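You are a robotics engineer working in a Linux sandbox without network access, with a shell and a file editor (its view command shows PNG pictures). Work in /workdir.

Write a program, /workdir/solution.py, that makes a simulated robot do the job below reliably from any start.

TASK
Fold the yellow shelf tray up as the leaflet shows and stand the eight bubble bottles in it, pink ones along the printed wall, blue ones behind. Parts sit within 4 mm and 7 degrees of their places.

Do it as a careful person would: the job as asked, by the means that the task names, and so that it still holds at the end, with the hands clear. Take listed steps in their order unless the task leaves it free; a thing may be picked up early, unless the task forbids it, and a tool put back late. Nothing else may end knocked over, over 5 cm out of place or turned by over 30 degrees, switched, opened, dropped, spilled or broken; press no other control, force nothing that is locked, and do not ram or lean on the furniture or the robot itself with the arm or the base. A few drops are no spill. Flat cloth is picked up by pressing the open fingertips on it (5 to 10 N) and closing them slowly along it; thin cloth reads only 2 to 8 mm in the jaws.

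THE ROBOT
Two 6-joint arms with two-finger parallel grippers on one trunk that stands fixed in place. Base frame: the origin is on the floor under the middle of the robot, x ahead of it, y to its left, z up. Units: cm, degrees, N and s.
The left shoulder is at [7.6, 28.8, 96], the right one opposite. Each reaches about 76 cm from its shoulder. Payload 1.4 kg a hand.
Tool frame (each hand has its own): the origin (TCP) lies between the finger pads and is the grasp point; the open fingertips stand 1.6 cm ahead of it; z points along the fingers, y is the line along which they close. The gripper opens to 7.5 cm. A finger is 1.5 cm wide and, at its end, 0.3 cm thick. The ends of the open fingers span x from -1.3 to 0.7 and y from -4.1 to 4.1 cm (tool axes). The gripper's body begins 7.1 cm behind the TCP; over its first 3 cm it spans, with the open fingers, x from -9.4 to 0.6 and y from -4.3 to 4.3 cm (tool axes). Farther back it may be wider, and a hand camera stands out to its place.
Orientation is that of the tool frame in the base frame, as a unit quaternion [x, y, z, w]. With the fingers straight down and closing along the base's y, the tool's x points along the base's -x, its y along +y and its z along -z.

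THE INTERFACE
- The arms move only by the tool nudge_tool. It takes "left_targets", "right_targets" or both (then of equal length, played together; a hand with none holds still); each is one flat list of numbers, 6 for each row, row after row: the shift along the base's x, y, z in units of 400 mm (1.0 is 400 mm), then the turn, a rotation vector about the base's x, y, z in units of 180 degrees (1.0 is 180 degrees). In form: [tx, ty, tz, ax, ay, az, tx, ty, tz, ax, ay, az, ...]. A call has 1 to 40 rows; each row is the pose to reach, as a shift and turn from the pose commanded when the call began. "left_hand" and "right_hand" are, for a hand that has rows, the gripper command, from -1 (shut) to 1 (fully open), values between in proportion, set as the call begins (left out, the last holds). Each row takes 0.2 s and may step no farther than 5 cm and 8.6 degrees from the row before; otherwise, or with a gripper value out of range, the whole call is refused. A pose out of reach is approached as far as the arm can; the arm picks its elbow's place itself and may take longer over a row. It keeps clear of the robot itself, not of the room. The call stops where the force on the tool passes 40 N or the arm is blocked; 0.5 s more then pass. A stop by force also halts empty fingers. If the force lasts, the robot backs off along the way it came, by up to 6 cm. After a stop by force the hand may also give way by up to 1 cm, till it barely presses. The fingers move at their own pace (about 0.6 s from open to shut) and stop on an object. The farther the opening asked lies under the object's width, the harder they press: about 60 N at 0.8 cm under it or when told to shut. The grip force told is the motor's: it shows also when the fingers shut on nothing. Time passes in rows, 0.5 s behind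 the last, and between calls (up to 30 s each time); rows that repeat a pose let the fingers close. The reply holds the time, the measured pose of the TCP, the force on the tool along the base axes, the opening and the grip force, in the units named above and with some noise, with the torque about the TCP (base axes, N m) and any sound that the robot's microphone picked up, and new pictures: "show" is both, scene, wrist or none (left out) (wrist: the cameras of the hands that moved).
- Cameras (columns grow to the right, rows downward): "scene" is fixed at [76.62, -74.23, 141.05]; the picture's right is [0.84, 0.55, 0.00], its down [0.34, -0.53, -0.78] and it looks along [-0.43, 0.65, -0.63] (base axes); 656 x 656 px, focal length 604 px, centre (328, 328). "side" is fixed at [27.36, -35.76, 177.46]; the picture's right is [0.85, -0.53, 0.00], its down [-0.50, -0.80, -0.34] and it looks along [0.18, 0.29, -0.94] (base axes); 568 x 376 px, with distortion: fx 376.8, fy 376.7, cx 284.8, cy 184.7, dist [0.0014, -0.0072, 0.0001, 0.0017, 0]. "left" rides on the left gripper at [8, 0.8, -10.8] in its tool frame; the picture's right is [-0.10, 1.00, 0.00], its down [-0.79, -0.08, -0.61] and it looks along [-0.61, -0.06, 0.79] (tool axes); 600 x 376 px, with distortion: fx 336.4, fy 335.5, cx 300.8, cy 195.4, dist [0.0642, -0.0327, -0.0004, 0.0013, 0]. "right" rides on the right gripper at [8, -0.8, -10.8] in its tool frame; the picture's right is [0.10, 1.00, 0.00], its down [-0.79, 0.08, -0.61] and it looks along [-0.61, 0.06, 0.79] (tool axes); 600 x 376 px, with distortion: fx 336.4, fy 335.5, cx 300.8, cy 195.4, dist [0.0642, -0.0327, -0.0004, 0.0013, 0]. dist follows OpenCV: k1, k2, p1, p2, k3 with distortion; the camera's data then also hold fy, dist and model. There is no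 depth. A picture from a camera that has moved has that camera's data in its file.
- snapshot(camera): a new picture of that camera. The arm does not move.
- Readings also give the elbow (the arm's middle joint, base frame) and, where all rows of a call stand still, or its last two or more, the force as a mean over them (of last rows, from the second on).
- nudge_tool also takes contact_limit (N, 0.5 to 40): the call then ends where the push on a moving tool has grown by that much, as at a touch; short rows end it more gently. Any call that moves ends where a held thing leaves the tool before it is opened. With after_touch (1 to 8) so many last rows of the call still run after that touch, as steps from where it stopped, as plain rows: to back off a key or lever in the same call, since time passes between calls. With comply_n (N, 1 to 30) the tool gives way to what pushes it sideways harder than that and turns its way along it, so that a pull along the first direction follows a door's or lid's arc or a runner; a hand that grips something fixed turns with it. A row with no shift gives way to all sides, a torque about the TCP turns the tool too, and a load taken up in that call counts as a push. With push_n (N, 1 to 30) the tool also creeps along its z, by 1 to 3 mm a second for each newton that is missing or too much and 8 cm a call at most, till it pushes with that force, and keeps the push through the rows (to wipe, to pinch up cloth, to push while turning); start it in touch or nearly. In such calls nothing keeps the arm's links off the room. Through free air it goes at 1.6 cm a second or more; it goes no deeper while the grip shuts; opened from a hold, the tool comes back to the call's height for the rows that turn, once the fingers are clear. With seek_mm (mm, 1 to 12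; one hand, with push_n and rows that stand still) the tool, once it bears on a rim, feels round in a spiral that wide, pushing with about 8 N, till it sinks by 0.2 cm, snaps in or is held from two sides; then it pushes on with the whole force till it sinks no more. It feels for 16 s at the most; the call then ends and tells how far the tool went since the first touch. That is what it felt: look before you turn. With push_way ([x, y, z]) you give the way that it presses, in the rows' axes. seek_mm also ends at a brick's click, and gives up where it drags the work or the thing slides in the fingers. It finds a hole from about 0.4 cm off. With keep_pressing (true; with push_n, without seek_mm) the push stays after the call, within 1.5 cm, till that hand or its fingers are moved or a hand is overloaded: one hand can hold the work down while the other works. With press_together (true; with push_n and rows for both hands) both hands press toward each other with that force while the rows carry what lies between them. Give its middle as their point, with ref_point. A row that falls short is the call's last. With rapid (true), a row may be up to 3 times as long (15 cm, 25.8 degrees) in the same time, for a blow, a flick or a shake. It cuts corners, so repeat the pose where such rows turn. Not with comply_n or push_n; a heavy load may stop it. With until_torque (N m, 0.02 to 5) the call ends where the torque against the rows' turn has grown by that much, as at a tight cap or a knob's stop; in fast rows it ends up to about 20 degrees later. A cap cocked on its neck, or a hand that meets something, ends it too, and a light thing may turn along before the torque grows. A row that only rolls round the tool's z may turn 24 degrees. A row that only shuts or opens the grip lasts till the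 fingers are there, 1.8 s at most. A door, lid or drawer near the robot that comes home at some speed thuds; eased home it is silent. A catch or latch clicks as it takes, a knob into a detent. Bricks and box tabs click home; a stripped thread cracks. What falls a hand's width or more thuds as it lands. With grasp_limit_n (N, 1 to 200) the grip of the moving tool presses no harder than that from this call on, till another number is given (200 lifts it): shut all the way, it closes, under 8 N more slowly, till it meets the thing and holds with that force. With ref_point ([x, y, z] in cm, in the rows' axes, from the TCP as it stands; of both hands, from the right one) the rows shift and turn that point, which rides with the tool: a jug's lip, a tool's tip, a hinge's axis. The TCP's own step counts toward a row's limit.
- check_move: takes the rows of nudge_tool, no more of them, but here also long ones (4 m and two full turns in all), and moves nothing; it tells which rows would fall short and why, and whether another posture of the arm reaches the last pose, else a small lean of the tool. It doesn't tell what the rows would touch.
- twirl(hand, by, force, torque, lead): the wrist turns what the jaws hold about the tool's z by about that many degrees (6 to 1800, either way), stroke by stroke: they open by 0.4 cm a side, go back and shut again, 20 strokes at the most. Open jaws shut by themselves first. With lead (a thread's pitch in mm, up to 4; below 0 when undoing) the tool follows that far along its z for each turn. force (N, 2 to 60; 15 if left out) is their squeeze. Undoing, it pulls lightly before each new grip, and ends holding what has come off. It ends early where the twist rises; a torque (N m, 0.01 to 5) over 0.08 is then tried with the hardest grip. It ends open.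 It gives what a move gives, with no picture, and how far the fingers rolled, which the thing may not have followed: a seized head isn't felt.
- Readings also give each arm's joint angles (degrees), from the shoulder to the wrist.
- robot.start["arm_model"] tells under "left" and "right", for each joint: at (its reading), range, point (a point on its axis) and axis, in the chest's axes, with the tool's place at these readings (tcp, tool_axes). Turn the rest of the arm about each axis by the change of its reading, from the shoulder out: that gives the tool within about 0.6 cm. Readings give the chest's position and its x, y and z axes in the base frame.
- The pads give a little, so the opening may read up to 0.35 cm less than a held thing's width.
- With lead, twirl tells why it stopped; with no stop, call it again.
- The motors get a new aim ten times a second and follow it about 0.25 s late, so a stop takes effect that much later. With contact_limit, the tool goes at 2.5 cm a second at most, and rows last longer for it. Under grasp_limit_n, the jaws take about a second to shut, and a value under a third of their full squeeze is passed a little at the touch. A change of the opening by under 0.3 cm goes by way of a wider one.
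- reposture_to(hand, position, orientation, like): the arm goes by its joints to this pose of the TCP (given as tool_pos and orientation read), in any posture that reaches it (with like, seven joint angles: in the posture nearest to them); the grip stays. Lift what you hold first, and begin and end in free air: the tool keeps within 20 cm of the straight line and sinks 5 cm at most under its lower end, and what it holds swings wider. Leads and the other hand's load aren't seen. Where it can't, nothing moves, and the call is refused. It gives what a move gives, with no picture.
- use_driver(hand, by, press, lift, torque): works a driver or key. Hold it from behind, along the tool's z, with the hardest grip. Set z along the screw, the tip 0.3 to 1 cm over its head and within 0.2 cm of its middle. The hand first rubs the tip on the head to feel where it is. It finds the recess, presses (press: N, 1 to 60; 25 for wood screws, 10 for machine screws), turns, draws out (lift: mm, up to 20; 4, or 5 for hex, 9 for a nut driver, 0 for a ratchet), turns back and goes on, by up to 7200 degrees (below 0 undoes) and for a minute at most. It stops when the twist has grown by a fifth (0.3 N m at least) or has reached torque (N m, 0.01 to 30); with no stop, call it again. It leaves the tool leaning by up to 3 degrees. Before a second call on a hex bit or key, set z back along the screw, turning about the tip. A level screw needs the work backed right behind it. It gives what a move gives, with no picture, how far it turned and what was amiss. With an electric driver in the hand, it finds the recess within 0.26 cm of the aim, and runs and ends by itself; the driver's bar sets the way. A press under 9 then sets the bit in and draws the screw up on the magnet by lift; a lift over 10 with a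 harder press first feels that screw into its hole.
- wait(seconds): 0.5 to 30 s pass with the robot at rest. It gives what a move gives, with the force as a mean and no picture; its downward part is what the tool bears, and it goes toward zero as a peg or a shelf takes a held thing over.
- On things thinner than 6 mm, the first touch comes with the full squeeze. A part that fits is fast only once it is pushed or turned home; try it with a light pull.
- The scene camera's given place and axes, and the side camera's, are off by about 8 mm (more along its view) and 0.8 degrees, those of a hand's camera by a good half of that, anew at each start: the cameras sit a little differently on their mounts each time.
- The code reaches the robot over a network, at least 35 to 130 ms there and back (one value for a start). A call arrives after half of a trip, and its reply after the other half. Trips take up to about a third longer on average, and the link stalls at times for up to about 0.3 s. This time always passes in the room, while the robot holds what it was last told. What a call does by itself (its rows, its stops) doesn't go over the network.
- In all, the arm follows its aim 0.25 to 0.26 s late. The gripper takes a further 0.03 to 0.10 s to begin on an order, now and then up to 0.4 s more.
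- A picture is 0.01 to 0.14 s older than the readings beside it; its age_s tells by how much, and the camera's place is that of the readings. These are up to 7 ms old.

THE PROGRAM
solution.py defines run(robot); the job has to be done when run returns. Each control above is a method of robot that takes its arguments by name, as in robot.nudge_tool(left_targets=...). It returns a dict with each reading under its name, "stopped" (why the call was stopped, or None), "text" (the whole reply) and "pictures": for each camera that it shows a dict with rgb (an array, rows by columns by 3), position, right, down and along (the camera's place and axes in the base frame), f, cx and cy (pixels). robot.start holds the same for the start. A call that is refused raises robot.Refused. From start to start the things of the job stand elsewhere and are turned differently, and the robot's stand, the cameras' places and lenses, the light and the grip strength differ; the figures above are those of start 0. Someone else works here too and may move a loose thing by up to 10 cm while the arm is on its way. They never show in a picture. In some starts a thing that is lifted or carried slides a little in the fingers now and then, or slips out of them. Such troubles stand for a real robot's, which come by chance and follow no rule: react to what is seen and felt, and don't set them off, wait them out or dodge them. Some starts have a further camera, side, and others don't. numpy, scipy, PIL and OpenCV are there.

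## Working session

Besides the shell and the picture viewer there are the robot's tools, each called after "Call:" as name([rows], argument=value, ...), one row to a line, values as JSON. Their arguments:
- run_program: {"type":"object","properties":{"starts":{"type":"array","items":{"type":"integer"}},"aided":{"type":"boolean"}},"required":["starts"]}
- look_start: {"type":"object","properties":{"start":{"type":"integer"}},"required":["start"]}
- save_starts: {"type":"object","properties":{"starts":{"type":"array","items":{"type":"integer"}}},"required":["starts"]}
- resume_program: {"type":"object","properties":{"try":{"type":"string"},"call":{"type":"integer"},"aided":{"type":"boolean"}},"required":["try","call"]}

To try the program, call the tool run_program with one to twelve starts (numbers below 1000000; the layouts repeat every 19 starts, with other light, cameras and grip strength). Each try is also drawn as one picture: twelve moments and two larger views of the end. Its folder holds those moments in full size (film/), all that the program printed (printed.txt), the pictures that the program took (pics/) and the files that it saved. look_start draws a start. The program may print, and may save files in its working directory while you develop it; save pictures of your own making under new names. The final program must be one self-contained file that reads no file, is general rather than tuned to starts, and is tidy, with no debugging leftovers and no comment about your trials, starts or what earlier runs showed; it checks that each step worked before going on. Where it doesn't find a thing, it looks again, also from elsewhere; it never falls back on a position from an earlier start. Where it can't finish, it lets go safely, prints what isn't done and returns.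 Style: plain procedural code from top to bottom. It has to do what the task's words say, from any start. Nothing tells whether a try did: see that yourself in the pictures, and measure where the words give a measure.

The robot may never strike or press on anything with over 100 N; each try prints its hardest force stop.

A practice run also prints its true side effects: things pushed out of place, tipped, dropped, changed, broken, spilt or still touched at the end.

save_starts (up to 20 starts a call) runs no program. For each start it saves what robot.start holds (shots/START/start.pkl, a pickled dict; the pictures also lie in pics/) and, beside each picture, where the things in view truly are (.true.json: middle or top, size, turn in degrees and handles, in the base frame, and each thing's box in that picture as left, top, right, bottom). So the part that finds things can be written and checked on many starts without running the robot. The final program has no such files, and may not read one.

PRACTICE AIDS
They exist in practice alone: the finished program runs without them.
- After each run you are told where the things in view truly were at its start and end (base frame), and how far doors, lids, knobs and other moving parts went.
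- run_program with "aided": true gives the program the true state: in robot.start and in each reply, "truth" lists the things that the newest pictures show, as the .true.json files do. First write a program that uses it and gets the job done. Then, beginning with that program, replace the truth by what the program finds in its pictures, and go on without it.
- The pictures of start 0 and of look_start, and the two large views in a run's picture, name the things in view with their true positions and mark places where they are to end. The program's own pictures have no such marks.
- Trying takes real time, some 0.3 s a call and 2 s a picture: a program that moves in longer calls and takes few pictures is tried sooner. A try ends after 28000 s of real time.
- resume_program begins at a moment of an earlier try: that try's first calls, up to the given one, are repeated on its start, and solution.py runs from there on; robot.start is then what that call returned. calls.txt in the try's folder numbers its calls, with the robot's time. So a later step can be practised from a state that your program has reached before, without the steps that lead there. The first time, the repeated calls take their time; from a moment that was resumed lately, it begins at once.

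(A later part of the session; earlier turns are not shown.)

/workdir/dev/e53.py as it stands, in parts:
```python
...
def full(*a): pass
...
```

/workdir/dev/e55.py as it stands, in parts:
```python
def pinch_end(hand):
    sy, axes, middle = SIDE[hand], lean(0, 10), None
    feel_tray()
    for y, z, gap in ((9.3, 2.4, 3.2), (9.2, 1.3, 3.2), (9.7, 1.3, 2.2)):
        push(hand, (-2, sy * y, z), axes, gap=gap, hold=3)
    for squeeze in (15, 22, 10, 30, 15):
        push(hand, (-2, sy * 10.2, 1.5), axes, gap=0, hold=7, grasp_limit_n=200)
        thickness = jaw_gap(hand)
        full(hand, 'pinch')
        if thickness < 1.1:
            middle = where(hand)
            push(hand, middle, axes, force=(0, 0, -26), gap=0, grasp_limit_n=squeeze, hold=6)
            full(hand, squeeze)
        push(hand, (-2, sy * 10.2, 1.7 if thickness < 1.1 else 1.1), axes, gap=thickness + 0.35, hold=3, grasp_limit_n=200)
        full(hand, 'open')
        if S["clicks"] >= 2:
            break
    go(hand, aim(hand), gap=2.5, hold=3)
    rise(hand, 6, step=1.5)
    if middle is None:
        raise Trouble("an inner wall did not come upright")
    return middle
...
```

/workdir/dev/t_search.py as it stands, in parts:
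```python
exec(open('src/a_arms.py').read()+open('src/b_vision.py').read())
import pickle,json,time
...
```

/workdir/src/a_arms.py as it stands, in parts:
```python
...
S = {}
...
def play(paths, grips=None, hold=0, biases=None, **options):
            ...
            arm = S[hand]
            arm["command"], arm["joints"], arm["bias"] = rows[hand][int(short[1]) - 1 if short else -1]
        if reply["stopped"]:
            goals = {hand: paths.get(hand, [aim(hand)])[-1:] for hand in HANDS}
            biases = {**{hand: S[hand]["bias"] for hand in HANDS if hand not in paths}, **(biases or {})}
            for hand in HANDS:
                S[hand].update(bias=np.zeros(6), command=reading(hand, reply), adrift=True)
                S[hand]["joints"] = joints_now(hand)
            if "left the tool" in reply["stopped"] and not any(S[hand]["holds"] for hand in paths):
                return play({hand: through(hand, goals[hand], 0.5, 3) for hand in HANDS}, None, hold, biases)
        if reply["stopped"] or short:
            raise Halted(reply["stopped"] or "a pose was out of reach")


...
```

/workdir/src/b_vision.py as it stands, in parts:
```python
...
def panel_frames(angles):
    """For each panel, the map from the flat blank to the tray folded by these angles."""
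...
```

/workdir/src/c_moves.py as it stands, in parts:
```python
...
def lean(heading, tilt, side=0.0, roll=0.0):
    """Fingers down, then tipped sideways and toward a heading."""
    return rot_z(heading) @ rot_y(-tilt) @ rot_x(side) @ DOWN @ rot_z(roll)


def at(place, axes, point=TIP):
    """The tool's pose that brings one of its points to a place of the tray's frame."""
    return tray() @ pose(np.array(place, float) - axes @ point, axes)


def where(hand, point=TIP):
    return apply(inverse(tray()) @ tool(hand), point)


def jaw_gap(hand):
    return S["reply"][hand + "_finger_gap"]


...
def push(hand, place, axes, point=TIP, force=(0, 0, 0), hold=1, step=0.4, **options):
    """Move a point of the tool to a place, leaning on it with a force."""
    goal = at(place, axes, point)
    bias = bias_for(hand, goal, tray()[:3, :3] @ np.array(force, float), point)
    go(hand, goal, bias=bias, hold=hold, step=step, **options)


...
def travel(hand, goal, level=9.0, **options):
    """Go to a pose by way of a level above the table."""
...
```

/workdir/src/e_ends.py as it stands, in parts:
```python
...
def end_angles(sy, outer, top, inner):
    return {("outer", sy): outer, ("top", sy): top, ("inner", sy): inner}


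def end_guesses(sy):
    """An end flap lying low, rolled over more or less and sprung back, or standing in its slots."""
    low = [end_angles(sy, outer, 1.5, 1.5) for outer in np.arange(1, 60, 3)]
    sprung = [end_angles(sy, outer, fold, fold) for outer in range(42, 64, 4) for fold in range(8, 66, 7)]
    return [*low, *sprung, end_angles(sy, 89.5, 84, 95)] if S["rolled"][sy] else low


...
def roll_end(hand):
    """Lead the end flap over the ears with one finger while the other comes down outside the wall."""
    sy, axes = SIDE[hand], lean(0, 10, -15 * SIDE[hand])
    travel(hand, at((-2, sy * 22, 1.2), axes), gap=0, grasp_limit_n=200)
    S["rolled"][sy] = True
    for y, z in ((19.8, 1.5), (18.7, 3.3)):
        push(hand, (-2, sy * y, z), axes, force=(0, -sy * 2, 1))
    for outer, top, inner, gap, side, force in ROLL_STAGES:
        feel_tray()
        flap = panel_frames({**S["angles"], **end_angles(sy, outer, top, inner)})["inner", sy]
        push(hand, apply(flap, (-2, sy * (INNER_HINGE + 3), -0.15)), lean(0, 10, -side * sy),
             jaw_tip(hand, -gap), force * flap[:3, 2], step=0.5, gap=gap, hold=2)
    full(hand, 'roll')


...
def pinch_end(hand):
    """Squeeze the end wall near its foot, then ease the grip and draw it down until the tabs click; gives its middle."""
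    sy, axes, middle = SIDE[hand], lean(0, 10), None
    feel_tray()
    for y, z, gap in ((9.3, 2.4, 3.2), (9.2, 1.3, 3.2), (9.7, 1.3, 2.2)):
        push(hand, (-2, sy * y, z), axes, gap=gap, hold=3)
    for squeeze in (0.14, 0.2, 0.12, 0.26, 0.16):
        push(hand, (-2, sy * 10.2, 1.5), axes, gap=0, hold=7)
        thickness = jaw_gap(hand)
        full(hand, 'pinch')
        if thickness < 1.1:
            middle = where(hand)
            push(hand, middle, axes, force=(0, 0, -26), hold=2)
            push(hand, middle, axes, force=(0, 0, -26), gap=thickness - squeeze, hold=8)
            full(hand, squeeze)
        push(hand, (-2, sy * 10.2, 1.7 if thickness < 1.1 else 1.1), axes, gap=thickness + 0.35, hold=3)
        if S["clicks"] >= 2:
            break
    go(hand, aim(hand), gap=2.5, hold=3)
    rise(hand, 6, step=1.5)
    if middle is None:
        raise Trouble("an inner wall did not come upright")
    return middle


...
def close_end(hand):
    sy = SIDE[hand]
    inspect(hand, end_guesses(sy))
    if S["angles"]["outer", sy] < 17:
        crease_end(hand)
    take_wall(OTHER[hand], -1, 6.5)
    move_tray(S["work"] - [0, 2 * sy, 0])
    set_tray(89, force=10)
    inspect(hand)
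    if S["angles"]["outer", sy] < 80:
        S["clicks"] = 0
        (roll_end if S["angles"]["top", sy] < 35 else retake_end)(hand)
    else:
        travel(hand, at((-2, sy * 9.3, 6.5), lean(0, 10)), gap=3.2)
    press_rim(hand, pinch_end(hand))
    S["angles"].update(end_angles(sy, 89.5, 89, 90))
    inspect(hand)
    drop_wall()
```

```bash
cd /workdir; cat src/b_vision.py
```

```text
# ---------------------------------------------------------------- cameras

VIVID = 0.27


def camera_pose(picture):
    axes = np.column_stack([picture["right"], picture["down"], picture["along"]])
    return pose(picture["position"], Rotation.from_matrix(axes).as_matrix())


def project(picture, points):
    """Pixels of points given in the camera's frame."""
    depth = np.maximum(points[..., 2], 0.5)
    x, y = np.clip(points[..., 0] / depth, -9, 9), np.clip(points[..., 1] / depth, -9, 9)
    k1, k2, p1, p2, k3 = picture.get("dist", np.zeros(5))
    r = np.minimum(x * x + y * y, 1.4)
    gain = 1 + r * (k1 + r * (k2 + r * k3))
    u = picture["f"] * (x * gain + 2 * p1 * x * y + p2 * (r + 2 * x * x)) + picture["cx"]
    v = picture.get("fy", picture["f"]) * (y * gain + p1 * (r + 2 * y * y) + 2 * p2 * x * y)
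    return np.stack([u, v + picture["cy"]], -1)


def sample(image, pixels, outside=np.nan):
    return ndimage.map_coordinates(image, [pixels[..., 1], pixels[..., 0]], order=1, cval=outside)


def make_view(picture):
    rgb = picture["rgb"].astype(np.float32)
    red, green, blue = rgb[..., 0], rgb[..., 1], rgb[..., 2]
    view = dict(picture, light=rgb.max(2), pose=camera_pose(picture))
    view["shades"] = cv2.split(np.log(cv2.GaussianBlur(rgb, (0, 0), 0.8) + 15))
    around = cv2.morphologyEx(cv2.GaussianBlur(view["light"], (0, 0), 0.8), cv2.MORPH_CLOSE, np.ones((7, 7)))
    view["yellow"] = cv2.GaussianBlur(0.8 * np.minimum(red, 1.25 * green) - blue, (0, 0), 0.6) / (around + 10)
    view["card"] = (view["yellow"] > 0.27) & (green > 0.55 * red) & (green < 1.05 * red)
    for colour, strength in (("blue", blue - red), ("pink", np.minimum(red, 1.6 * blue) - green),
                             ("red", red - 0.5 * blue - np.maximum(green, blue))):
        view[colour] = cv2.GaussianBlur(strength / (view["light"] + 15), (0, 0), 0.7)
    view["bottle"] = (np.max([view[colour] for colour in ("blue", "pink", "red")], 0) > VIVID).astype(np.float32)
    return view


def hand_view(hand, reply):
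    view = make_view(reply["pictures"][hand])
    view.update(hand=hand, read=reading(hand, reply), gap=reply[hand + "_finger_gap"],
                joints=np.array(reply[hand + "_joint angles"])[JOINTS], bias=S[hand]["bias"],
                other=(tool(OTHER[hand]), reply[OTHER[hand] + "_finger_gap"]))
    if "mount" in S[hand]:
        view["covered"] = mask_hands(view)
    return view


def snap(hand):
    return hand_view(hand, call("nudge_tool", **{hand + "_targets": [0.0] * 6}, show="wrist"))


def hand_camera(view, offsets=None):
    hand = view["hand"]
    return corrected(hand, view["read"], view["joints"], offsets, view["bias"]) @ S[hand]["mount"]


FINGER = np.array([(0.7, 0, 1.7), (-0.8, 0, 1.7), (0.7, 0.4, 1.7), (0.7, 2.5, -5.1), (0.7, 0, -7.1), (0.7, 2.5, -7.1),
                   (-7, 0, -5.3), (-7, 2, -7.1)])
PALM = np.array([(x, y, z) for x in (-9.4, 0.7) for y in (-4.5, 4.5) for z in (-7.1, -12)])
STALK = np.array([(x, y, z) for x in (0, 10) for y in (-2.3, 2.3) for z in (-9, -14)])


def mask_hands(view):
    """The pixels that the robot's own hands cover."""
    mask, own = np.zeros(view["light"].shape, np.uint8), inverse(S[view["hand"]]["mount"])
    other, other_gap = view["other"]
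    for frame, gap, parts in ((own, view["gap"], []), (inverse(hand_camera(view)) @ other, other_gap, [PALM, STALK])):
        for part in parts + [(FINGER + [0, gap / 2, 0]) * [1, side, 1] for side in (1, -1)]:
            points = apply(frame, part)
            if points[:, 2].max() > 3:
                cv2.fillConvexPoly(mask, cv2.convexHull(project(view, points).astype(np.int32)), 1)
    mask[int(project(view, apply(own, [(0.8, -6, -6.6), (0.8, 6, -6.6)]))[:, 1].min()):] = 1
    return cv2.dilate(mask, np.ones((13, 13))).astype(np.float32)


def edge_normals(view, points, tangents, outward):
    """Pixels of edge points given in the camera's frame, with the edges' outward normals."""
    pixels = project(view, points)
    along = project(view, points + 0.02 * tangents) - pixels
    normals = unit(along[:, ::-1] * [1, -1] + 1e-9)
    side = ((project(view, points + 0.02 * outward) - pixels) * normals).sum(1)
    return pixels, normals * np.where(side < 0, -1, 1)[:, None]


def find_steps(image, pixels, normals, reach, least=-np.inf):
    """The steepest fall of the image along each normal, down to its least value: offset and height."""
    offsets = np.arange(-reach - 2, reach + 2.01, 0.5)
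    profile = np.maximum(sample(image, pixels[:, None] + offsets[:, None] * normals[:, None]), least)
    fall = np.nan_to_num(profile[:, :-4] - profile[:, 4:])
    best = np.clip((fall * (1 - 0.3 * np.abs(offsets[2:-2]) / (reach + 1))).argmax(1), 1, fall.shape[1] - 2)
    before, peak, after = (fall[np.arange(len(best)), best + i] for i in (-1, 0, 1))
    fine = np.clip(0.5 * (before - after) / np.minimum(before - 2 * peak + after, -1e-6), -1, 1)
    offset = offsets[best + 2] + 0.5 * fine
    return offset, np.where(np.abs(offset) <= reach, peak, 0)


FINGER_EDGES = (
    ((0.6, 0.33, 1.3), (0.61, 0.76, -1.12), np.linspace(0.1, 0.85, 8), (0, 1, 0)),
    ((0.61, 0.76, -1.12), (0.63, 2.4, -5.11), np.linspace(0.1, 0.7, 6), (0, 1, 0)),
    ((0.6, 0.0, 1.6), (0.6, 0.2, 1.6), np.linspace(0.4, 0.8, 4), (0.6, 0, 0.8)),
    ((-1.01, 0.0, 1.2), (-4.32, 0.18, -2.5), np.linspace(0.1, 0.9, 6), (0, -1, 0)),
)


def fit_mount(views):
    """The hand camera's pose in the tool's frame, from the outline of the open fingers."""
    nominal = inverse(views[0]["read"]) @ views[0]["pose"]
    points, tangents, outward = [], [], []
    for a, b, shares, normal in FINGER_EDGES:
        a, b = np.array(a), np.array(b)
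        for mirror in ([1, 1, 1], [1, -1, 1]):
            points += list((a + shares[:, None] * (b - a) + [0, views[0]["gap"] / 2, 0]) * mirror)
            tangents += [(b - a) * mirror] * len(shares)
            outward += [np.array(normal) * mirror] * len(shares)
    points, tangents, outward = np.array(points), np.array(tangents), np.array(outward)
    dark = -np.minimum(np.max([view["light"] for view in views], 0), 140)

    def mount(x):
        return pose(nominal[:3, 3] + x[:3], from_rotvec(x[3:]) @ nominal[:3, :3])

    x = np.zeros(6)
    for reach in (30, 18, 10, 5, 3):
        to_camera = inverse(mount(x))
        axes = to_camera[:3, :3].T
        pixels, normals = edge_normals(views[0], apply(to_camera, points), tangents @ axes, outward @ axes)
        offset, height = find_steps(dark, pixels, normals, reach)
        found = pixels + offset[:, None] * normals

        def misfit(x):
            error = ((project(views[0], apply(inverse(mount(x)), points)) - found) * normals).sum(1)
            return np.r_[error[height > 20], x[:3] / 2, x[3:] / (0.002 if reach > 5 else 0.015)]

        x = least_squares(misfit, x, loss="cauchy", f_scale=reach / 4).x
    return mount(x), (np.abs(offset[height > 20]) < 1).sum()


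# ---------------------------------------------------------------- the tray's shape

CARD = 0.3
WALL_HINGE, WALL_EDGE = 5.44, 10.35
EAR_HINGE, EAR_EDGE = 10.2, 15.24
END_HINGE, TOP_HINGE, INNER_HINGE, INNER_EDGE = 10.52, 15.43, 16.11, 20.82


def make_panels():
    """Each panel's parent, hinge point, hinge axis and outline on the flat blank."""
    panels = {"floor": (None, None, None, np.array([(1, 1), (-1, 1), (-1, -1), (1, -1)]) * (WALL_HINGE, END_HINGE))}
    for sx in (1, -1):
        outline = [(WALL_HINGE, -10.3), (WALL_EDGE, -10.3), (WALL_EDGE, 10.3), (WALL_HINGE, 10.3)]
        panels["wall", sx] = ("floor", (sx * WALL_HINGE, 0), (0, -sx, 0), np.array(outline) * (sx, 1))
        for sy in (1, -1):
            outline = [(5.65, EAR_HINGE), (10.15, EAR_HINGE), (9.98, 12.73), (8.55, EAR_EDGE), (6.0, EAR_EDGE), (5.65, 14.9)]
            panels["ear", sx, sy] = (("wall", sx), (0, sy * EAR_HINGE), (sy, 0, 0), np.array(outline) * (sx, sy))
    for sy in (1, -1):
        parent = "floor"
        for name, near, far, near_width, far_width in (
                ("outer", END_HINGE, TOP_HINGE, 5.45, 5.45), ("top", TOP_HINGE, INNER_HINGE, 5.2, 5.2),
                ("inner", INNER_HINGE, INNER_EDGE, 5.18, 4.89)):
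            outline = [(-near_width, near), (near_width, near), (far_width, far), (-far_width, far)]
            panels[name, sy] = (parent, (0, sy * near), (sy, 0, 0), np.array(outline) * (1, sy))
            parent = (name, sy)
    return panels


def make_edge_points(panels):
    """Points along all panel edges and slot rims: panel, place, tangent, outward way, kind."""
    outlines = [(name, panel[3], False) for name, panel in panels.items()]
    slot = np.array([(1.72, 9.65), (3.99, 9.65), (3.99, 10.1), (1.72, 10.1)])
    outlines += [("floor", slot * (sx, sy), True) for sx in (1, -1) for sy in (1, -1)]
    rows = []
    for name, outline, is_slot in outlines:
        for a, b in zip(outline, np.roll(outline, -1, 0)):
            tangent = unit(b - a)
            normal = np.array([tangent[1], -tangent[0]])
            normal *= np.sign(normal @ (a - outline.mean(0))) * (-1 if is_slot else 1)
            creased = (a[1] == b[1] and abs(a[1]) not in (EAR_EDGE, INNER_EDGE)) or abs(a[0]) == abs(b[0]) == WALL_HINGE
            kind = SLOT if is_slot else CREASE if creased else CUT
            count = int(np.linalg.norm(b - a) / 0.5 + 0.5)
            for share in (np.arange(count) + 1) / (count + 1):
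                point = a + share * (b - a)
                on_tab = name[0] == "inner" and abs(point[1]) > INNER_EDGE - 0.01 and 1.6 < abs(point[0]) < 4.1
                if not on_tab:
                    rows.append([list(panels).index(name), *point, CARD / 2, *tangent, 0, *normal, 0, kind])
    rows = np.array(rows)
    return rows[:, 0].astype(int), rows[:, 1:4], rows[:, 4:7], rows[:, 7:10], rows[:, 10]


CUT, CREASE, SLOT = range(3)
PANELS = make_panels()
FOLDS = list(PANELS)[1:]
EDGE_PANEL, EDGE_POINT, EDGE_TANGENT, EDGE_OUTWARD, EDGE_KIND = make_edge_points(PANELS)


def panel_frames(angles):
    """For each panel, the map from the flat blank to the tray folded by these angles."""
    frames = {"floor": np.eye(4)}
    for name in FOLDS:
        parent, point, axis, _ = PANELS[name]
        point, swing = np.array([*point, CARD / 2]), turn(axis, angles[name])
        frames[name] = frames[parent] @ pose(point - swing @ point, swing)
    return frames


def outlines(angles):
    frames = panel_frames(angles)
    return [apply(frames[name], np.c_[panel[3], np.full(len(panel[3]), CARD / 2)]) for name, panel in PANELS.items()]


def borne_by(names):
    """Which edge points move when one of these creases folds."""
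    moving = set(names)
    for name in FOLDS:
        if PANELS[name][0] in moving:
            moving.add(name)
    return np.array([name in moving for name in PANELS])[EDGE_PANEL]


def tray_frame(place):
    return pose((place[0], place[1], TABLE_Z), rot_z(place[2]))


def panel_maps(to_camera, angles):
    return to_camera @ np.array(list(panel_frames(angles).values()))


def carry(maps, vectors, shift=1):
    return np.einsum("nij,nj->ni", maps[:, :3, :3], vectors) + shift * maps[:, :3, 3]


def card_depth(maps, points):
    """Depth of the nearest panel on the camera's ray through each point."""
    nearest = np.full(len(points), np.inf)
    for frame, (_, _, _, outline) in zip(maps, PANELS.values()):
        eye, rays = inverse(frame)[:3, 3], points @ frame[:3, :3]
        share = (CARD / 2 - eye[2]) / (rays[:, 2] + 1e-9)
        hits = (eye[:2] + share[:, None] * rays[:, :2])[:, None] - outline
        sides = np.roll(outline, -1, 0) - outline
        turns = hits[..., 0] * sides[:, 1] - hits[..., 1] * sides[:, 0]
        inside = ((turns > 0).all(1) | (turns < 0).all(1)) & (share > 0)
        nearest = np.where(inside, np.minimum(nearest, share * points[:, 2]), nearest)
    return nearest


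def match_edges(view, to_camera, angles, reach, chosen=slice(None)):
    """Pair the rims of the panels' faces with the picture's; also tells how many should show."""
    maps = panel_maps(to_camera, angles)
    panel, kind, flat = EDGE_PANEL[chosen], EDGE_KIND[chosen], EDGE_POINT[chosen]
    facing = -(unit(carry(maps[panel], flat)) * maps[panel, :3, 2]).sum(1)
    printed = (panel == list(PANELS).index(("wall", -1))) & (facing < 0.1)
    flat = flat + np.where(printed, 1, np.sign(facing))[:, None] * UP * CARD / 2
    points, outward = carry(maps[panel], flat), carry(maps[panel], EDGE_OUTWARD[chosen], 0)
    away = np.where(printed[:, None], -maps[panel, :3, 2], outward)
    pixels, normals = edge_normals(view, points, carry(maps[panel], EDGE_TANGENT[chosen], 0), away)
    pixel = points[:, 2] / view["f"]
    step = np.c_[normals, np.zeros(len(normals))] * (0.2 + 3 * pixel[:, None])
    outline = np.isinf(card_depth(maps, points + np.where(printed[:, None], -step, step)))
    cut_shows = (kind == CUT) & (-(unit(points) * outward).sum(1) * CARD > 1.5 * pixel)
    expected = (outline | cut_shows | ((kind == SLOT) & (reach <= 10))) & (np.abs(facing) > 0.1)
    expected = np.where(printed, cut_shows & ~outline, expected & ((kind != CREASE) | (facing < 0)))
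    expected &= (card_depth(maps, points) > points[:, 2] - 0.5) & (points[:, 2] > 3)
    offset, height = find_steps(view["yellow"], pixels, normals, reach, np.where(printed, 0.25, -1)[:, None])
    found = pixels + offset[:, None] * normals
    expected &= (sample(view["covered"], pixels, 1) < 0.5) & (sample(view["bottle"], pixels - 2 * normals, 1) < 0.5)
    good = expected & (height > np.where(printed, 0.05, 0.08)) & (sample(view["covered"], found, 1) < 0.5)
    good &= (sample(view["bottle"], found + 2 * normals, 1) < 0.5)
    good &= sample(view["yellow"], found - 2 * normals, 0) > 0.3
    return (panel[good], flat[good], found[good], normals[good]), expected.sum()


def edge_misfit(view, to_camera, angles, matches):
    panel, flat, found, normals = matches
    return ((project(view, carry(panel_maps(to_camera, angles)[panel], flat)) - found) * normals).sum(1)


def top_view(view, z, xs, ys):
    """The card mask as seen on a level plane: 1 card, -1 something else, 0 unseen or dark."""
    grid = np.stack([*np.meshgrid(xs, ys), np.full((len(ys), len(xs)), z)], -1)
    points = apply(inverse(hand_camera(view)), grid)
    image = np.where(view["card"], 1.0, np.where(view["light"] > 70, -1.0, 0.0))
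    return (sample(image, project(view, points), 0) * (points[..., 2] > 3)).astype(np.float32)


def search_tray(views):
    """Rough place of the tray as it is folded now, and the share of it that the views show."""
    cell, half = 0.5, 48
    xs, ys = np.arange(-10, 100, cell), np.arange(-65, 65, cell)
    shapes, best = outlines(S["angles"]), (-np.inf, None)
    level = TABLE_Z + np.concatenate(shapes)[:, 2].mean()
    votes = np.clip(sum(top_view(view, level, xs, ys) for view in views), -0.5, 1)
    for yaw in np.arange(-90, 90, 1.5):
        stencil = np.zeros((2 * half + 1,) * 2, np.float32)
        for shape in shapes:
            cv2.fillPoly(stencil, [np.round(((shape @ rot_z(yaw).T)[:, :2] / cell + half) * 16).astype(np.int32)], 1, shift=4)
        rim = cv2.dilate(stencil, np.ones((7, 7))) - stencil
        scores = cv2.matchTemplate(votes, stencil - 0.7 * rim, cv2.TM_CCORR) / stencil.sum()
        _, score, _, (column, row) = cv2.minMaxLoc(scores)
        if score > best[0]:
            best = (score, np.array([xs[column + half], ys[row + half], yaw]))
    return best[1], best[0]


def shifted(camera, x, about):
    """The camera turned by x[3:] about a point and moved by x[:3]."""
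    swing = from_rotvec(x[3:6])
    return pose(about - swing @ about + x[:3], swing) @ camera


def sight(view, camera):
    """Correct a camera's pose on the flat blank; gives it in the tray's frame, with a weight for its errors."""
    tray, flat, x = tray_frame(S["place"]), dict.fromkeys(FOLDS, 0.0), np.zeros(6)

    def misfit(x):
        to_camera = inverse(shifted(camera, x, tray[:3, 3])) @ tray
        return np.r_[edge_misfit(view, to_camera, flat, matches), x[:3] * reach / 8, x[3:] * reach * 4]

    for reach in (25, 15, 8, 4, 3):
        matches = match_edges(view, inverse(shifted(camera, x, tray[:3, 3])) @ tray, flat, reach)[0]
        fit = least_squares(misfit, x, loss="cauchy", f_scale=reach / 4)
        x = fit.x
    lever = np.eye(6)
    lever[:3, 3:] = np.cross(np.eye(3), tray[:3, 3] - camera[:3, 3]).T
    spread = 3 * np.linalg.inv(fit.jac.T @ fit.jac) + lever @ np.diag(np.repeat([0.08, 0.003], 3) ** 2) @ lever.T
    return {"view": view, "camera": inverse(tray) @ shifted(camera, x, tray[:3, 3]),
            "weight": np.linalg.inv(np.linalg.cholesky(spread)), "agreeing": (np.abs(fit.fun[:-6]) < 1.5).sum()}


def calibrate(sightings):
    """Fit both arms' joint errors and the blank's place to sightings of it; gives the misfit that is left."""
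    def misfit(x):
        offsets, tray = dict(zip(HANDS, x[3:].reshape(2, -1))), tray_frame(x)
        out = [(offsets[hand] - USUAL_OFFSETS) / OFFSET_SPREAD for hand in HANDS]
        for sighting in sightings:
            view = sighting["view"]
            error = hand_camera(view, offsets[view["hand"]]) @ inverse(tray @ sighting["camera"])
            out.append(sighting["weight"] @ np.r_[apply(error, tray[:3, 3]) - tray[:3, 3], rotvec(error[:3, :3])])
        return np.concatenate(out)

    fit = least_squares(misfit, np.r_[S["place"], S["left"]["offsets"], S["right"]["offsets"]], loss="soft_l1", f_scale=2)
    S["place"] = fit.x[:3]
    S["left"]["offsets"], S["right"]["offsets"] = fit.x[3:].reshape(2, -1)
    return np.sqrt(np.mean(fit.fun[len(fit.x) - 3:] ** 2))


def soften(errors):
    """Errors reshaped so that, once squared, the large ones count for little."""
    return np.sign(errors) * np.sqrt(np.log1p(errors ** 2))


def fit_tray(views, cameras, reaches, chosen=slice(None)):
    """Refine the tray's place and folds; gives the cameras as corrected and the share of edges that agree."""
    prior = np.r_[S["place"], [S["angles"][name] for name in FOLDS], np.zeros(6 * len(views))]
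    slack = [2.0 if S["angles"][name] else 0.0 for name in FOLDS]
    spread = np.r_[3, 3, 10, slack, [0.2, 0.2, 0.3, 0.02, 0.02, 0.01] * len(views)]

    def unpack(x):
        tray, nudges = tray_frame(x), x[3 + len(FOLDS):].reshape(-1, 6)
        moved = [shifted(camera, nudge, tray[:3, 3]) for camera, nudge in zip(cameras, nudges)]
        return moved, [inverse(camera) @ tray for camera in moved], dict(zip(FOLDS, x[3:]))

    def errors(x):
        _, frames, angles = unpack(x)
        return np.concatenate([edge_misfit(view, frame, angles, match)
                               for view, frame, (match, _) in zip(views, frames, matches)])

    def misfit(z):
        return np.r_[0.5 * soften(errors(prior + z * spread) / scale), z]

    z = np.zeros(len(prior))
    for reach in reaches:
        _, frames, angles = unpack(prior + z * spread)
        matches = [match_edges(view, frame, angles, reach, chosen) for view, frame in zip(views, frames)]
        scale = max(0.7, reach / 4)
        z = least_squares(misfit, z, max_nfev=6).x
    x = prior + z * spread
    moved, _, S["angles"] = unpack(x)
    S["place"] = x[:3]
    return moved, (np.abs(errors(x)) < 1.5).sum() / max(40, sum(count for _, count in matches))


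def best_guess(views, cameras, guesses):
    """Of some sets of crease angles, the one that the pictures bear out best."""
    chosen = borne_by(guesses[0])

    def score(guess):
        angles, total = {**S["angles"], **guess}, 0
        for view, camera in zip(views, cameras):
            frame = inverse(camera) @ tray_frame(S["place"])
            matches, count = match_edges(view, frame, angles, 7, chosen)
            total += np.exp(-edge_misfit(view, frame, angles, matches) ** 2 / 30).sum() - 0.4 * count
        return total

    return max(guesses, key=score)


def span(name, low, high):
    return [{name: angle + 0.01} for angle in np.arange(low, high, 2.5)]


def track(views, guesses=None):
    """Update the tray's place and folds; creases that may have moved far are picked from guesses."""
    cameras = [hand_camera(view) for view in views]
    if guesses:
        moved, _ = fit_tray(views, cameras, (24, 14, 8, 4), ~borne_by(guesses[0]))
        S["angles"].update(best_guess(views, moved, guesses))
    return fit_tray(views, cameras, (14, 8, 4, 3) if guesses else (24, 14, 8, 4, 3))[1]


def look(*hands, guesses=None):
    return track([snap(hand) for hand in hands], guesses)
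```

```bash
cd /workdir; cat src/b_w_table.py src/f_bottles.py
```

```text
# ---------------------------------------------------------------- the table and the bottles on it

CELL = 0.5
GRID = np.stack(np.meshgrid(np.arange(6, 80, CELL), np.arange(-72, 72, CELL), [TABLE_Z], indexing="ij"), -1)[:, :, 0]
BODY_RADIUS, CAP_RADIUS, BOTTLE_HEIGHT = 2.1, 1.45, 11.8
CAP_COLOUR = {"blue": "red", "pink": "yellow"}


def seen_at(view, image, points, outside=0.0):
    """An image's values where points of the base frame fall in it."""
    points = apply(inverse(hand_camera(view)), points)
    pixels = project(view, points)
    return np.where((points[..., 2] > 3) & (sample(view["covered"], pixels, 1) < 0.5), sample(image, pixels, outside), outside)


def outside_box(points, place, depth, width):
    """How far points lie outside a rectangle that reaches so far from the middle of a tray at place."""
    return (np.abs(apply(inverse(tray_frame(place)), points)[..., :2]) - (depth, width)).max(-1)


def off_blank(points):
    return np.minimum(outside_box(points, S["place"], WALL_EDGE, EAR_EDGE),
                      outside_box(points, S["place"], WALL_HINGE, INNER_EDGE))


def map_table(views, bottles):
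    """For each grid point, the distance to the table's edge or to a thing that is not part of the job."""
    votes, outside = np.zeros(GRID.shape[:2]), off_blank(GRID)
    for hand in HANDS:
        tints = []
        for view in (view for view in views if view["hand"] == hand):
            red, green, blue = np.moveaxis(np.log(cv2.GaussianBlur(view["rgb"].astype(np.float32), (0, 0), 1.5) + 2), -1, 0)
            hidden = cv2.dilate(view["bottle"], np.ones((7, 7))) > 0
            tints.append([seen_at(view, np.where(hidden, np.nan, tint), GRID, np.nan)
                          for tint in (red - blue, 2 * green - red - blue)])
        tints = np.moveaxis(tints, 1, -1)
        around = tints[:, (outside > 1.5) & (outside < 7)].reshape(-1, 2)
        stray = np.linalg.norm(tints - np.nanmedian(around, 0), axis=-1)
        votes += (stray < 0.09).sum(0) - 0.7 * (stray >= 0.09).sum(0)
    free = (votes > 0) | (outside < 0.8)
    for bottle in bottles:
        free |= np.linalg.norm(GRID - bottle["at"], axis=-1) < BODY_RADIUS + 1.5
    free[:int(np.median(ndimage.binary_opening(free, iterations=6)[:, np.abs(GRID[0, :, 1]) < 45].argmax(0)))] = False
    labels, _ = ndimage.label(~free)
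    free |= np.bincount(labels.ravel())[labels] < 20 / CELL ** 2
    labels, _ = ndimage.label(ndimage.binary_opening(free, iterations=3))
    return ndimage.distance_transform_edt(labels == labels.flat[outside.argmin()]) * CELL


def clearance(points):
    cells = (np.asarray(points)[..., :2] - GRID[0, 0, :2]) / CELL
    return sample(S["clearance"], cells[..., ::-1], 0)


def bottle_votes(view, colour, points):
    """How well a bottle standing at each point agrees with a picture, from -1 to 1."""
    shares = []
    for name, heights in ((colour, (0.8, 2.5, 4.5, 6.5)), (CAP_COLOUR[colour], (10.5, 11.6))):
        image = np.where(cv2.dilate(view[name], np.ones((3, 3))) > VIVID, 1.0, view["bottle"] - 1)
        shares.append(np.mean([seen_at(view, image, points + height * UP) for height in heights], 0))
    return 0.2 * np.sum(shares, 0) + 0.6 * np.min(shares, 0)


def bottle_outline(frame):
    """Points of the outline of a bottle posed in a camera's frame: places, tangents, outward ways, on the cap."""
    eye, rows = inverse(frame)[:3, 3], []
    facing = np.degrees(np.arctan2(eye[1], eye[0]))
    for radius, heights in ((BODY_RADIUS, np.linspace(1, 6, 8)), (CAP_RADIUS, (10.1, 10.7, 11.3))):
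        grazing = np.degrees(np.arccos(min(1.0, radius / np.hypot(*eye[:2]))))
        for way in (rot_z(facing + side * grazing)[:, 0] for side in (1, -1)):
            rows += [[*(radius * way + height * UP), *UP, *way] for height in heights]
    for radius, height, side in ((2.0, 0.3, -1), (CAP_RADIUS, 9.62, -1), (CAP_RADIUS - 0.03, BOTTLE_HEIGHT - 0.03, 1)):
        for way in (-side * rot_z(facing + angle)[:, 0] for angle in np.linspace(-55, 55, 7)):
            rows.append([*(radius * way + height * UP), *np.cross(UP, way), *(way + side * UP)])
    rows = np.array(rows)
    return rows[:, :3], rows[:, 3:6], rows[:, 6:], rows[:, 2] > 9


def match_bottle(view, frame, colour, reach):
    """Pair the outline of a bottle posed in the camera's frame with the picture's."""
    points, tangents, outward, on_cap = bottle_outline(frame)
    pixels, normals = edge_normals(view, apply(frame, points), tangents @ frame[:3, :3].T, outward @ frame[:3, :3].T)
    offsets = np.arange(-reach, reach + 0.01, 0.5)

    def along(image, shift):
        return np.nan_to_num(sample(image, pixels[:, None] + (offsets + shift)[..., None] * normals[:, None]))

    def tint(shift):
        return np.where(on_cap[:, None], along(view[CAP_COLOUR[colour]], shift), along(view[colour], shift))

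    step = np.linalg.norm([along(channel, -1) - along(channel, 1) for channel in view["shades"]], axis=0)
    vivid = np.maximum(tint(-3), tint(-0.5 * view["f"] / apply(frame, points)[:, 2:])) > 0.2
    score = (np.minimum(step, 0.3) + 0.2 * step) * np.clip(10 * (np.minimum(tint(-3), 0.3) - tint(3)), 0, 1) * vivid
    best = (score * (1 - 0.5 * np.abs(offsets) / (reach + 1))).argmax(1)
    found = pixels + offsets[best, None] * normals
    good = (score[np.arange(len(best)), best] > 0.08) & (sample(view["covered"], found + 2 * normals, 1) < 0.5)
    return points[good], found[good], normals[good]


def fit_bottle(views, cameras, colour, frame, spread, reaches=(16, 10, 6, 4)):
    """Refine a bottle's pose, each shift and turn within its spread; also gives how many edge points agree."""
    def posed(z):
        return shifted(frame, z * spread, apply(frame, (0, 0, BOTTLE_HEIGHT - 1)))

    def errors(z):
        return np.concatenate([((project(view, apply(inverse(camera) @ posed(z), points)) - found) * normals).sum(1)
                               for view, camera, (points, found, normals) in zip(views, cameras, matches)])

    z = np.zeros(6)
    for reach in reaches:
        matches = [match_bottle(view, inverse(camera) @ posed(z), colour, reach) for view, camera in zip(views, cameras)]
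        z = least_squares(lambda z: np.r_[soften(errors(z) / max(1.5, reach / 3)), z], z, max_nfev=8).x
    return posed(z), (np.abs(errors(z)) < 2.5).sum()


def find_bottles(views, colour, count=4, allowed=True):
    """The upright bottles of a colour that the pictures show, the surest first."""
    votes = ndimage.gaussian_filter(sum(bottle_votes(view, colour, GRID) for view in views), 1.5) * allowed
    bottles = []
    while len(bottles) < count and votes.max() > 0.3:
        point = GRID.reshape(-1, 3)[votes.argmax()]
        showing = [view for view in views if bottle_votes(view, colour, point[None])[0] > 0]
        cameras = [hand_camera(view) for view in showing]
        frame, agreeing = fit_bottle(showing, cameras, colour, pose(point), np.array([2, 2, 0.1, 0, 0, 0]))
        if agreeing >= 14:
            bottles.append({"colour": colour, "at": np.array([*frame[:2, 3], TABLE_Z]), 'dbg': (votes.max(), agreeing, len(showing))})
        votes[np.linalg.norm(GRID - point, axis=-1) < 4] = 0
    return bottles


# ---------------------------------------------------------------- bottles

CAP_HEIGHT, CAP_POINT = 10.7, np.array([-0.15, 0, 0.7])
STANDING = np.array([0.4, 0.4, 0.1, 0, 0, 0])
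DANGLING = np.array([0.1, 0.1, 0.1, 0.012, 0.012, 0])
OVER_TABLE, OVER_WALLS, OVER_BOTTLES = 1.2, 6.3, 13.3
SLOTS = [(colour, np.array([x, y, CARD])) for colour, x in (("blue", 2.55), ("pink", -2.55)) for y in (2.4, -2.4, 7.2, -7.2)]


def hand_for(point):
    return "left" if point[1] > 0 else "right"


def on_cap(point, axes, lift=0.0):
    """The tool's pose with its jaws round the cap of a bottle that stands at a point."""
    return pose(point + (CAP_HEIGHT + lift) * UP - axes @ CAP_POINT, axes)


def over_cap(point, axes):
    return on_cap(point, axes) @ pose(-5.5 * UP)


def grip_plan(hand, source, target, heading, lift):
    """The tool's axes for taking a bottle and for setting it down that leave the joints the most room."""
    def poses(point, axes):
        return [over_cap(point, axes), on_cap(point, axes), on_cap(point, axes, lift)]

    plans = []
    for tilt in (15, 10, 20, 5, 25, 0, 30, -5, 35, -10):
        far = lean(heading, tilt)
        for share in (1, 0.5, 0):
            near = lean(share * azimuth(hand, source), tilt)
            goals = poses(source, near) + poses(target, far)
            spare = min(room(hand, goal) for goal in goals)
            if spare > 0 and allowed(hand, *goals):
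                if spare > 8:
                    return near, far
                plans.append((spare, near, far))
    if not plans:
        raise Trouble("a bottle is out of reach")
    return max(plans, key=lambda plan: plan[0])[1:]


def recount_bottles():
    """Look all over the table for the bottles that are not in the tray yet."""
    views, placed = overview("left") + overview("right"), [bottle for bottle in S["bottles"] if "slot" in bottle]
    S["bottles"] = placed
    for colour in CAP_COLOUR:
        missing = 4 - sum(bottle["colour"] == colour for bottle in placed)
        S["bottles"] = S["bottles"] + find_bottles(views, colour, missing, outside_box(GRID, S["place"], 6, 11) > 0)


def grip_cap(hand, point, axes, gap):
    """Come down from over a bottle and grip its cap."""
    goal = on_cap(point, axes)
    go(hand, goal @ pose(-3 * UP), step=1.2, gap=gap, hold=1)
    settle(hand, goal @ pose(-3 * UP), 0.2)
    go(hand, aim(hand) @ pose(3 * UP), step=1.0, hold=1)
    settle(hand, goal, 0.12)
    go(hand, aim(hand), gap=0, hold=4)
    if not 2.2 < jaw_gap(hand) < 3.4:
        raise Trouble("a cap is not in the jaws")
    S[hand]["holds"] = True


def take_bottle(hand, bottle, axes):
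    """Look at a bottle from close by and grip it; gives its pose in the tool's frame."""
    travel(hand, over_cap(bottle["at"], axes), level=16, gap=7.5, hold=1, grasp_limit_n=200)
    seen = find_bottles([snap(hand)], bottle["colour"], 1, np.linalg.norm(GRID - bottle["at"], axis=-1) < 3.5)
    if not seen:
        let_go()
        recount_bottles()
        raise Trouble("a bottle was not where it had been seen")
    bottle["at"] = seen[0]["at"]
    grip_cap(hand, bottle["at"], axes, 5.5)
    view = snap(hand)
    dump('grip', view, bottle["colour"], pose(bottle["at"]))
    frame, agreeing = fit_bottle([view], [hand_camera(view)], bottle["colour"], pose(bottle["at"]), STANDING)
    print('gap', jaw_gap(hand), agreeing, apply(inverse(tool(hand)) @ frame, CAP_HEIGHT * UP), end='')
    return inverse(tool(hand)) @ frame


def in_jaws(hand, colour, held):
    """Where the carried bottle sits in the tool's frame now, in case it has slid."""
    view = snap(hand)
    dump('jaws', view, colour, tool(hand) @ held)
    frame, agreeing = fit_bottle([view], [hand_camera(view)], colour, tool(hand) @ held, DANGLING, (8, 6, 4))
    slid, count = fit_bottle([view], [hand_camera(view)], colour, tool(hand) @ held, 6 * DANGLING, (35, 25, 16, 10, 6, 4))
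    frame = slid if count > agreeing + 7 else frame
    change = inverse(tool(hand) @ held) @ frame
    print(' in jaws', agreeing, count, change[:3, 3], np.degrees(rotvec(change[:3, :3]))[:2], end='')
    return inverse(tool(hand)) @ frame


def standing(point, axes, held):
    """The tool's pose, with about these axes, that stands the held bottle upright at a point."""
    tip = np.cross(axes @ held[:3, 2], UP)
    axes = from_rotvec(tip) @ axes
    return pose(point - axes @ held[:3, 3], axes)


def lower(hand, point, axes, held, heights):
    """Let a bottle down in steps, making up at each for what the soft arm missed; false if it meets something."""
    offset = np.zeros(3)
    for height in heights:
        goal = standing(point + height * UP, axes, held)
        go(hand, pose(offset) @ goal, step=1.0, hold=1)
        miss = goal[:3, 3] - tool(hand)[:3, 3]
        offset = offset + np.clip(miss, -0.4, 0.4) * [0.8, 0.8, 0.5]
        if miss[2] < -0.6:
            return False
    return True


def set_down(hand, point, axes, held):
    lower(hand, point, axes, held, (1.1, 0.9, 0.7, 0.5, 0.3, 0.15, 0.0))
    print(' down', apply(tool(hand), held[:3, 3]) - point, end='')
    S[hand]["holds"] = False
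    go(hand, aim(hand), gap=4.2, hold=3)
    go(hand, aim(hand) @ pose(-5.5 * UP), step=1.5)


def spacing(points, bottle):
    """The distance from points to the nearest other bottle."""
    others = [other["at"][:2] for other in S["bottles"] if other is not bottle] + [(0, 0)]
    return np.linalg.norm(points[..., None, :2] - others, axis=-1).min(-1)


def reach(hand, points):
    return np.linalg.norm(points[..., :2] - S[hand]["points"][0, :2], axis=-1)


def route(hand, bottle, goal):
    """A corner and a height for carrying a bottle: just over the table, wherever there is a free way."""
    def margins(points):
        walls = outside_box(points, S["place"], 5.8, 10.7) - 3 if S["angles"]["wall", 1] > 45 else 1 + 0 * points[..., 0]
        return np.array([spacing(points, bottle) - 5.5, walls, clearance(points) - 4, 54 - reach(hand, points),
                         reach(hand, points) - 26])

    start, corners = bottle["at"], GRID[::4, ::4].reshape(-1, 3)
    shares = np.linspace(0, 1, 30)[:, None, None]
    needed = np.minimum(margins(np.array([start, goal])).min(1), 0) - 0.1
    free = np.all([margins(end + shares * (corners - end)).min(1) > needed[:, None] for end in (start, goal)], (0, 1))
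    lengths = np.linalg.norm(corners - start, axis=1) + np.linalg.norm(corners - goal, axis=1)
    if not free.any():
        return (start + goal) / 2, OVER_BOTTLES
    return corners[free][lengths[free].argmin()], OVER_TABLE


def bring(hand, bottle, goal, heading):
    """Take a bottle and carry it to just over a point; gives the tool's axes there and the bottle's pose in the tool."""
    corner, lift = route(hand, bottle, goal)
    near, far = grip_plan(hand, bottle["at"], goal, heading, max(lift, OVER_WALLS))
    print('\nbring', bottle['colour'], bottle["at"][:2], corner[:2], goal[:2], lift, round(np.degrees(np.arccos(-near[2, 2]))), end=' ')
    held = take_bottle(hand, bottle, near)
    share = np.linalg.norm(corner - bottle["at"]) / (np.linalg.norm(corner - bottle["at"]) + np.linalg.norm(corner - goal))
    swing = rot_z(share * np.degrees(rotvec(far @ near.T)[2]))
    rise(hand, lift, step=1.5)
    go(hand, standing(corner + lift * UP, swing @ near, held), standing(goal + lift * UP, far, held),
       standing(goal + OVER_TABLE * UP, far, held), step=2.0, swing=5, hold=1)
    bottle["at"] = goal
    return far, in_jaws(hand, bottle["colour"], held)


def crowding(points):
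    """How far points lie inside the room that the folding needs."""
    way = [outside_box(points, place, 16, 27) for place in np.linspace(S["place"], S["bending place"], 4)]
    return -np.min([*way, outside_box(points, S["work"], 17, 33)], 0)


def move_aside(bottle):
    """Stand a bottle on the nearest free spot outside that room."""
    hand = hand_for(bottle["at"])
    margin = np.min([S["clearance"] - 6, spacing(GRID, bottle) - 7.5, -crowding(GRID) - 2, reach(hand, GRID) - 24,
                     53 - reach(hand, GRID), GRID[..., 1] * SIDE[hand]], 0)
    spot = GRID.reshape(-1, 3)[(np.minimum(margin, 0) - 0.01 * np.linalg.norm(GRID - bottle["at"], axis=-1)).argmax()]
    set_down(hand, spot, *bring(hand, bottle, spot, azimuth(hand, spot)))


def clear_room():
    """Move the bottles that stand where the hands will work, the outer ones first."""
    for bottle in sorted(S["bottles"], key=lambda bottle: -abs(bottle["at"][1])):
        if crowding(bottle["at"]) > 0:
            move_aside(bottle)
    for hand in HANDS:
        travel(hand, rest_pose(hand))


def view_slots(hand):
    """Look into the tray from above, and find the tray and the bottles in the hand's half of it anew."""
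    if apart(aim(OTHER[hand]), rest_pose(OTHER[hand]))[0] > 1:
        travel(OTHER[hand], rest_pose(OTHER[hand]))
    travel(hand, at((-3.5, 6 * SIDE[hand], 20), lean(0, 3, -5 * SIDE[hand])), level=16, gap=7.5, hold=1)
    view = snap(hand)
    S["angles"] = {name: 87.7 if name[0] in ("wall", "top") else 89.7 for name in FOLDS}
    dump('slots', view)
    cameras, share = fit_tray([view], [hand_camera(view)], (24, 14, 8, 4, 3))
    print('\n slots', round(share, 2), S["place"], end=' ')
    if share < 0.3:
        find_tray()
        raise Trouble("the tray has moved")
    for bottle in S["bottles"]:
        if "slot" in bottle:
            bottle["at"] = apply(tray(), bottle["slot"] + bottle["error"])
            if bottle["slot"][1] * SIDE[hand] > 0:
                frame, agreeing = fit_bottle([view], cameras, bottle["colour"], pose(bottle["at"]), STANDING)
                bottle["at"] = frame[:3, 3]
                bottle["error"] = (apply(inverse(tray()), bottle["at"]) - bottle["slot"]) * [1, 1, 0]
                print(agreeing, bottle["error"][:2], terror(bottle["slot"]), end='; ')


def fill_slot(colour, slot):
    """Bring the nearest bottle of a colour to its place in the tray."""
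    if sum(bottle["colour"] == colour for bottle in S["bottles"]) < 4:
        recount_bottles()
    loose = [bottle for bottle in S["bottles"] if bottle["colour"] == colour and "slot" not in bottle]
    if not loose:
        raise Trouble(f"a {colour} bottle is missing")
    target = apply(tray(), slot)
    bottle = min(loose, key=lambda bottle: np.linalg.norm(bottle["at"] - target) + 99 * (bottle["at"][1] * slot[1] < 0))
    hand = hand_for(bottle["at"])
    view_slots(hand)
    sy, target = np.sign(slot[1]), apply(tray(), slot - S[hand]["drift"])
    gate = apply(tray(), (slot[0] - 0.5, 14.3 * sy, 0))
    axes, held = bring(hand, bottle, gate, S["place"][2])
    inside = target + tray()[:3, 1] * sy * (0.5 if abs(slot[1]) < 5 else -0.1)
    lift = OVER_WALLS if spacing(np.linspace(gate, inside, 12), bottle).min() > 4.4 else OVER_BOTTLES
    go(hand, *[standing(point + lift * UP, axes, held) for point in (gate, inside - 0.3 * tray()[:3, 0])], step=2.0)
    if not lower(hand, inside, axes, held, (lift - 0.4, 5.6, 3.5, 1.5)):
        go(hand, *[standing(point + lift * UP, axes, held) for point in (inside, gate)], step=1.5)
        set_down(hand, gate, axes, held)
        raise Trouble("a bottle did not go into the tray")
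    set_down(hand, target, axes, held)
    bottle.update(slot=slot, error=np.zeros(3), at=target)
    view_slots(hand)
    S[hand]["drift"] = np.clip(S[hand]["drift"] + 0.6 * bottle["error"], -0.4, 0.4)


def nudge_bottle(hand, bottle):
    """Grip a bottle that stands beside its place in the tray, and set it down again."""
    axes = lean(S["place"][2], 12)
    travel(hand, over_cap(bottle["at"], axes), level=15, gap=4.5, hold=1)
    grip_cap(hand, bottle["at"], axes, 4.5)
    held = inverse(tool(hand)) @ pose(bottle["at"])
    held[1, 3] -= apply(held, CAP_HEIGHT * UP)[1]
    print('\n nudge', bottle['slot'][:2], end='')
    rise(hand, 1.0)
    set_down(hand, apply(tray(), bottle["slot"]), axes, held)
    bottle["error"] = np.zeros(3)


def align_bottles(hand, within):
    """Put right the bottles in the hand's half of the tray that stand farthest off their places."""
    for _ in range(3):
        placed = [bottle for bottle in S["bottles"] if "slot" in bottle and bottle["slot"][1] * SIDE[hand] > 0]
        worst = max(placed, key=lambda bottle: np.linalg.norm(bottle["error"]))
        if np.linalg.norm(worst["error"]) < within:
            return
        nudge_bottle(hand, worst)
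        view_slots(hand)
```

```bash
cd /workdir; python3 - <<'E'
import re
p='src/e_ends.py'; s=open(p).read()
s=s.replace('''    sprung = [end_angles(sy, outer, fold, fold) for outer in range(42, 64, 4) for fold in range(8, 66, 7)]
''','''    sprung = [end_angles(sy, outer, top, inner) for outer in range(42, 64, 4)
              for top in range(8, 66, 7) for inner in range(top, 66, 7)]
''')
s=s.replace('''        flap = panel_frames({**S["angles"], **end_angles(sy, outer, top, inner)})["inner", sy]
''','''        folds = end_angles(sy, outer, max(top, S["angles"]["top", sy]), max(inner, S["angles"]["inner", sy]))
        flap = panel_frames({**S["angles"], **folds})["inner", sy]
''')
a=s.index('    for squeeze in (0.14'); b=s.index('        if S["clicks"] >= 2:\n            break')
s=s[:a]+'''    for squeeze in (15, 22, 10, 30, 15):
        push(hand, (-2, sy * 10.2, 1.5), axes, gap=0, hold=7)
        thickness = jaw_gap(hand)
        full(hand, 'pinch')
        if thickness < 1.1:
            middle = where(hand)
            push(hand, middle, axes, force=(0, 0, -26), gap=0, grasp_limit_n=squeeze, hold=6)
            full(hand, squeeze)
        push(hand, (-2, sy * 10.2, 1.7 if thickness < 1.1 else 1.1), axes, gap=thickness + 0.35, hold=3, grasp_limit_n=200)
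'''+s[b:]
s=s.replace('''        (roll_end if S["angles"]["top", sy] < 35 else retake_end)(hand)
    else:
        travel(hand, at((-2, sy * 9.3, 6.5), lean(0, 10)), gap=3.2)
''','''        (roll_end if S["angles"]["top", sy] + S["angles"]["inner", sy] < 85 else retake_end)(hand)
    else:
        travel(hand, at((-2, sy * 10, 6.5), lean(0, 10)), gap=4.5)
        push(hand, (-2, sy * 10, 2.4), lean(0, 10), step=1.0)
''')
open(p,'w').write(s)
p='src/a_arms.py'; s=open(p).read()
s=s.replace('''            if "left the tool" in reply["stopped"] and not any(S[hand]["holds"] for hand in paths):
''','''            emptied = re.search(r"(\\w+) hand\\): the held thing left", reply["stopped"])
            if emptied and not S[emptied[1]]["holds"]:
''')
open(p,'w').write(s)
E
grep -rhn "left-tool" runs/115*/log.txt runs/10*/printed.txt | cut -c1-110 | sort | uniq | head -8; grep -B1 -A1 "STOP" runs/115_start0/log.txt | cut -c1-700 | head -30
```

```text
101:  left-tool call 576 stopped in row 16 (left hand): the held thing left the tool; [-0.2, 0.2, 0.6] [0.4, 0
116:  left-tool call 591 stopped in row 5 (right hand): the held thing left the tool; [-0.2, 1.8, 3.3] [-1.6, 
118:  left-tool call 592 stopped in row 4 (right hand): the held thing left the tool; [-1.7, -0.2, 3.4] [0.4, 
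122:  left-tool call 593 stopped in row 4 (right hand): the held thing left the tool; [0.4, 0.6, 0.4] [-0.7, 0
124:  left-tool call 601 stopped in row 2 (right hand): the held thing left the tool; [0.0, 0.7, -1.2] [-0.2, 
126:  left-tool call 602 stopped in row 3 (right hand): the held thing left the tool; [-0.4, -0.2, 0.1] [-2.0,
132:  left-tool call 627 stopped in row 4 (right hand): the held thing left the tool; [-0.7, 0.8, 5.1] [2.9, 0
82:  left-tool call 451 stopped in row 5 (right hand): the held thing left the tool; [-0.1, -0.9, 1.1] [-0.5, 
 [touch T=([42.6, -4.1, 74.1], -73.0, 0) fw=85.8 row=0.0 rfe=-6.6 g7.22/2 F6,-0,4 H-3,0,12 [10.21  5.69  0.16]]
  STOP call 174 stopped in row 3 (right hand): the force on the tool passed its limit at 40 N (the readings are from after the stop); the commanded pose is now the measured one

--
 [touch  g7.22/2 F4,1,2 H-4,0,15 [9.99 5.9  0.16]] [33 T=([42.2, -4.4, 74.1], -70.0, 0) bw=31.0 g7.28/5 F10,3,0 H-5,-1,16]
  STOP call 216 stopped in row 4 (right hand): the force on the tool passed its limit at 40 N (the readings are from after the stop); the commanded pose is now the measured one

--

  STOP call 477 stopped in row 4 (left hand): the force on the tool passed its limit at 45 N (the readings are from after the stop); the commanded pose is now the measured one
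```

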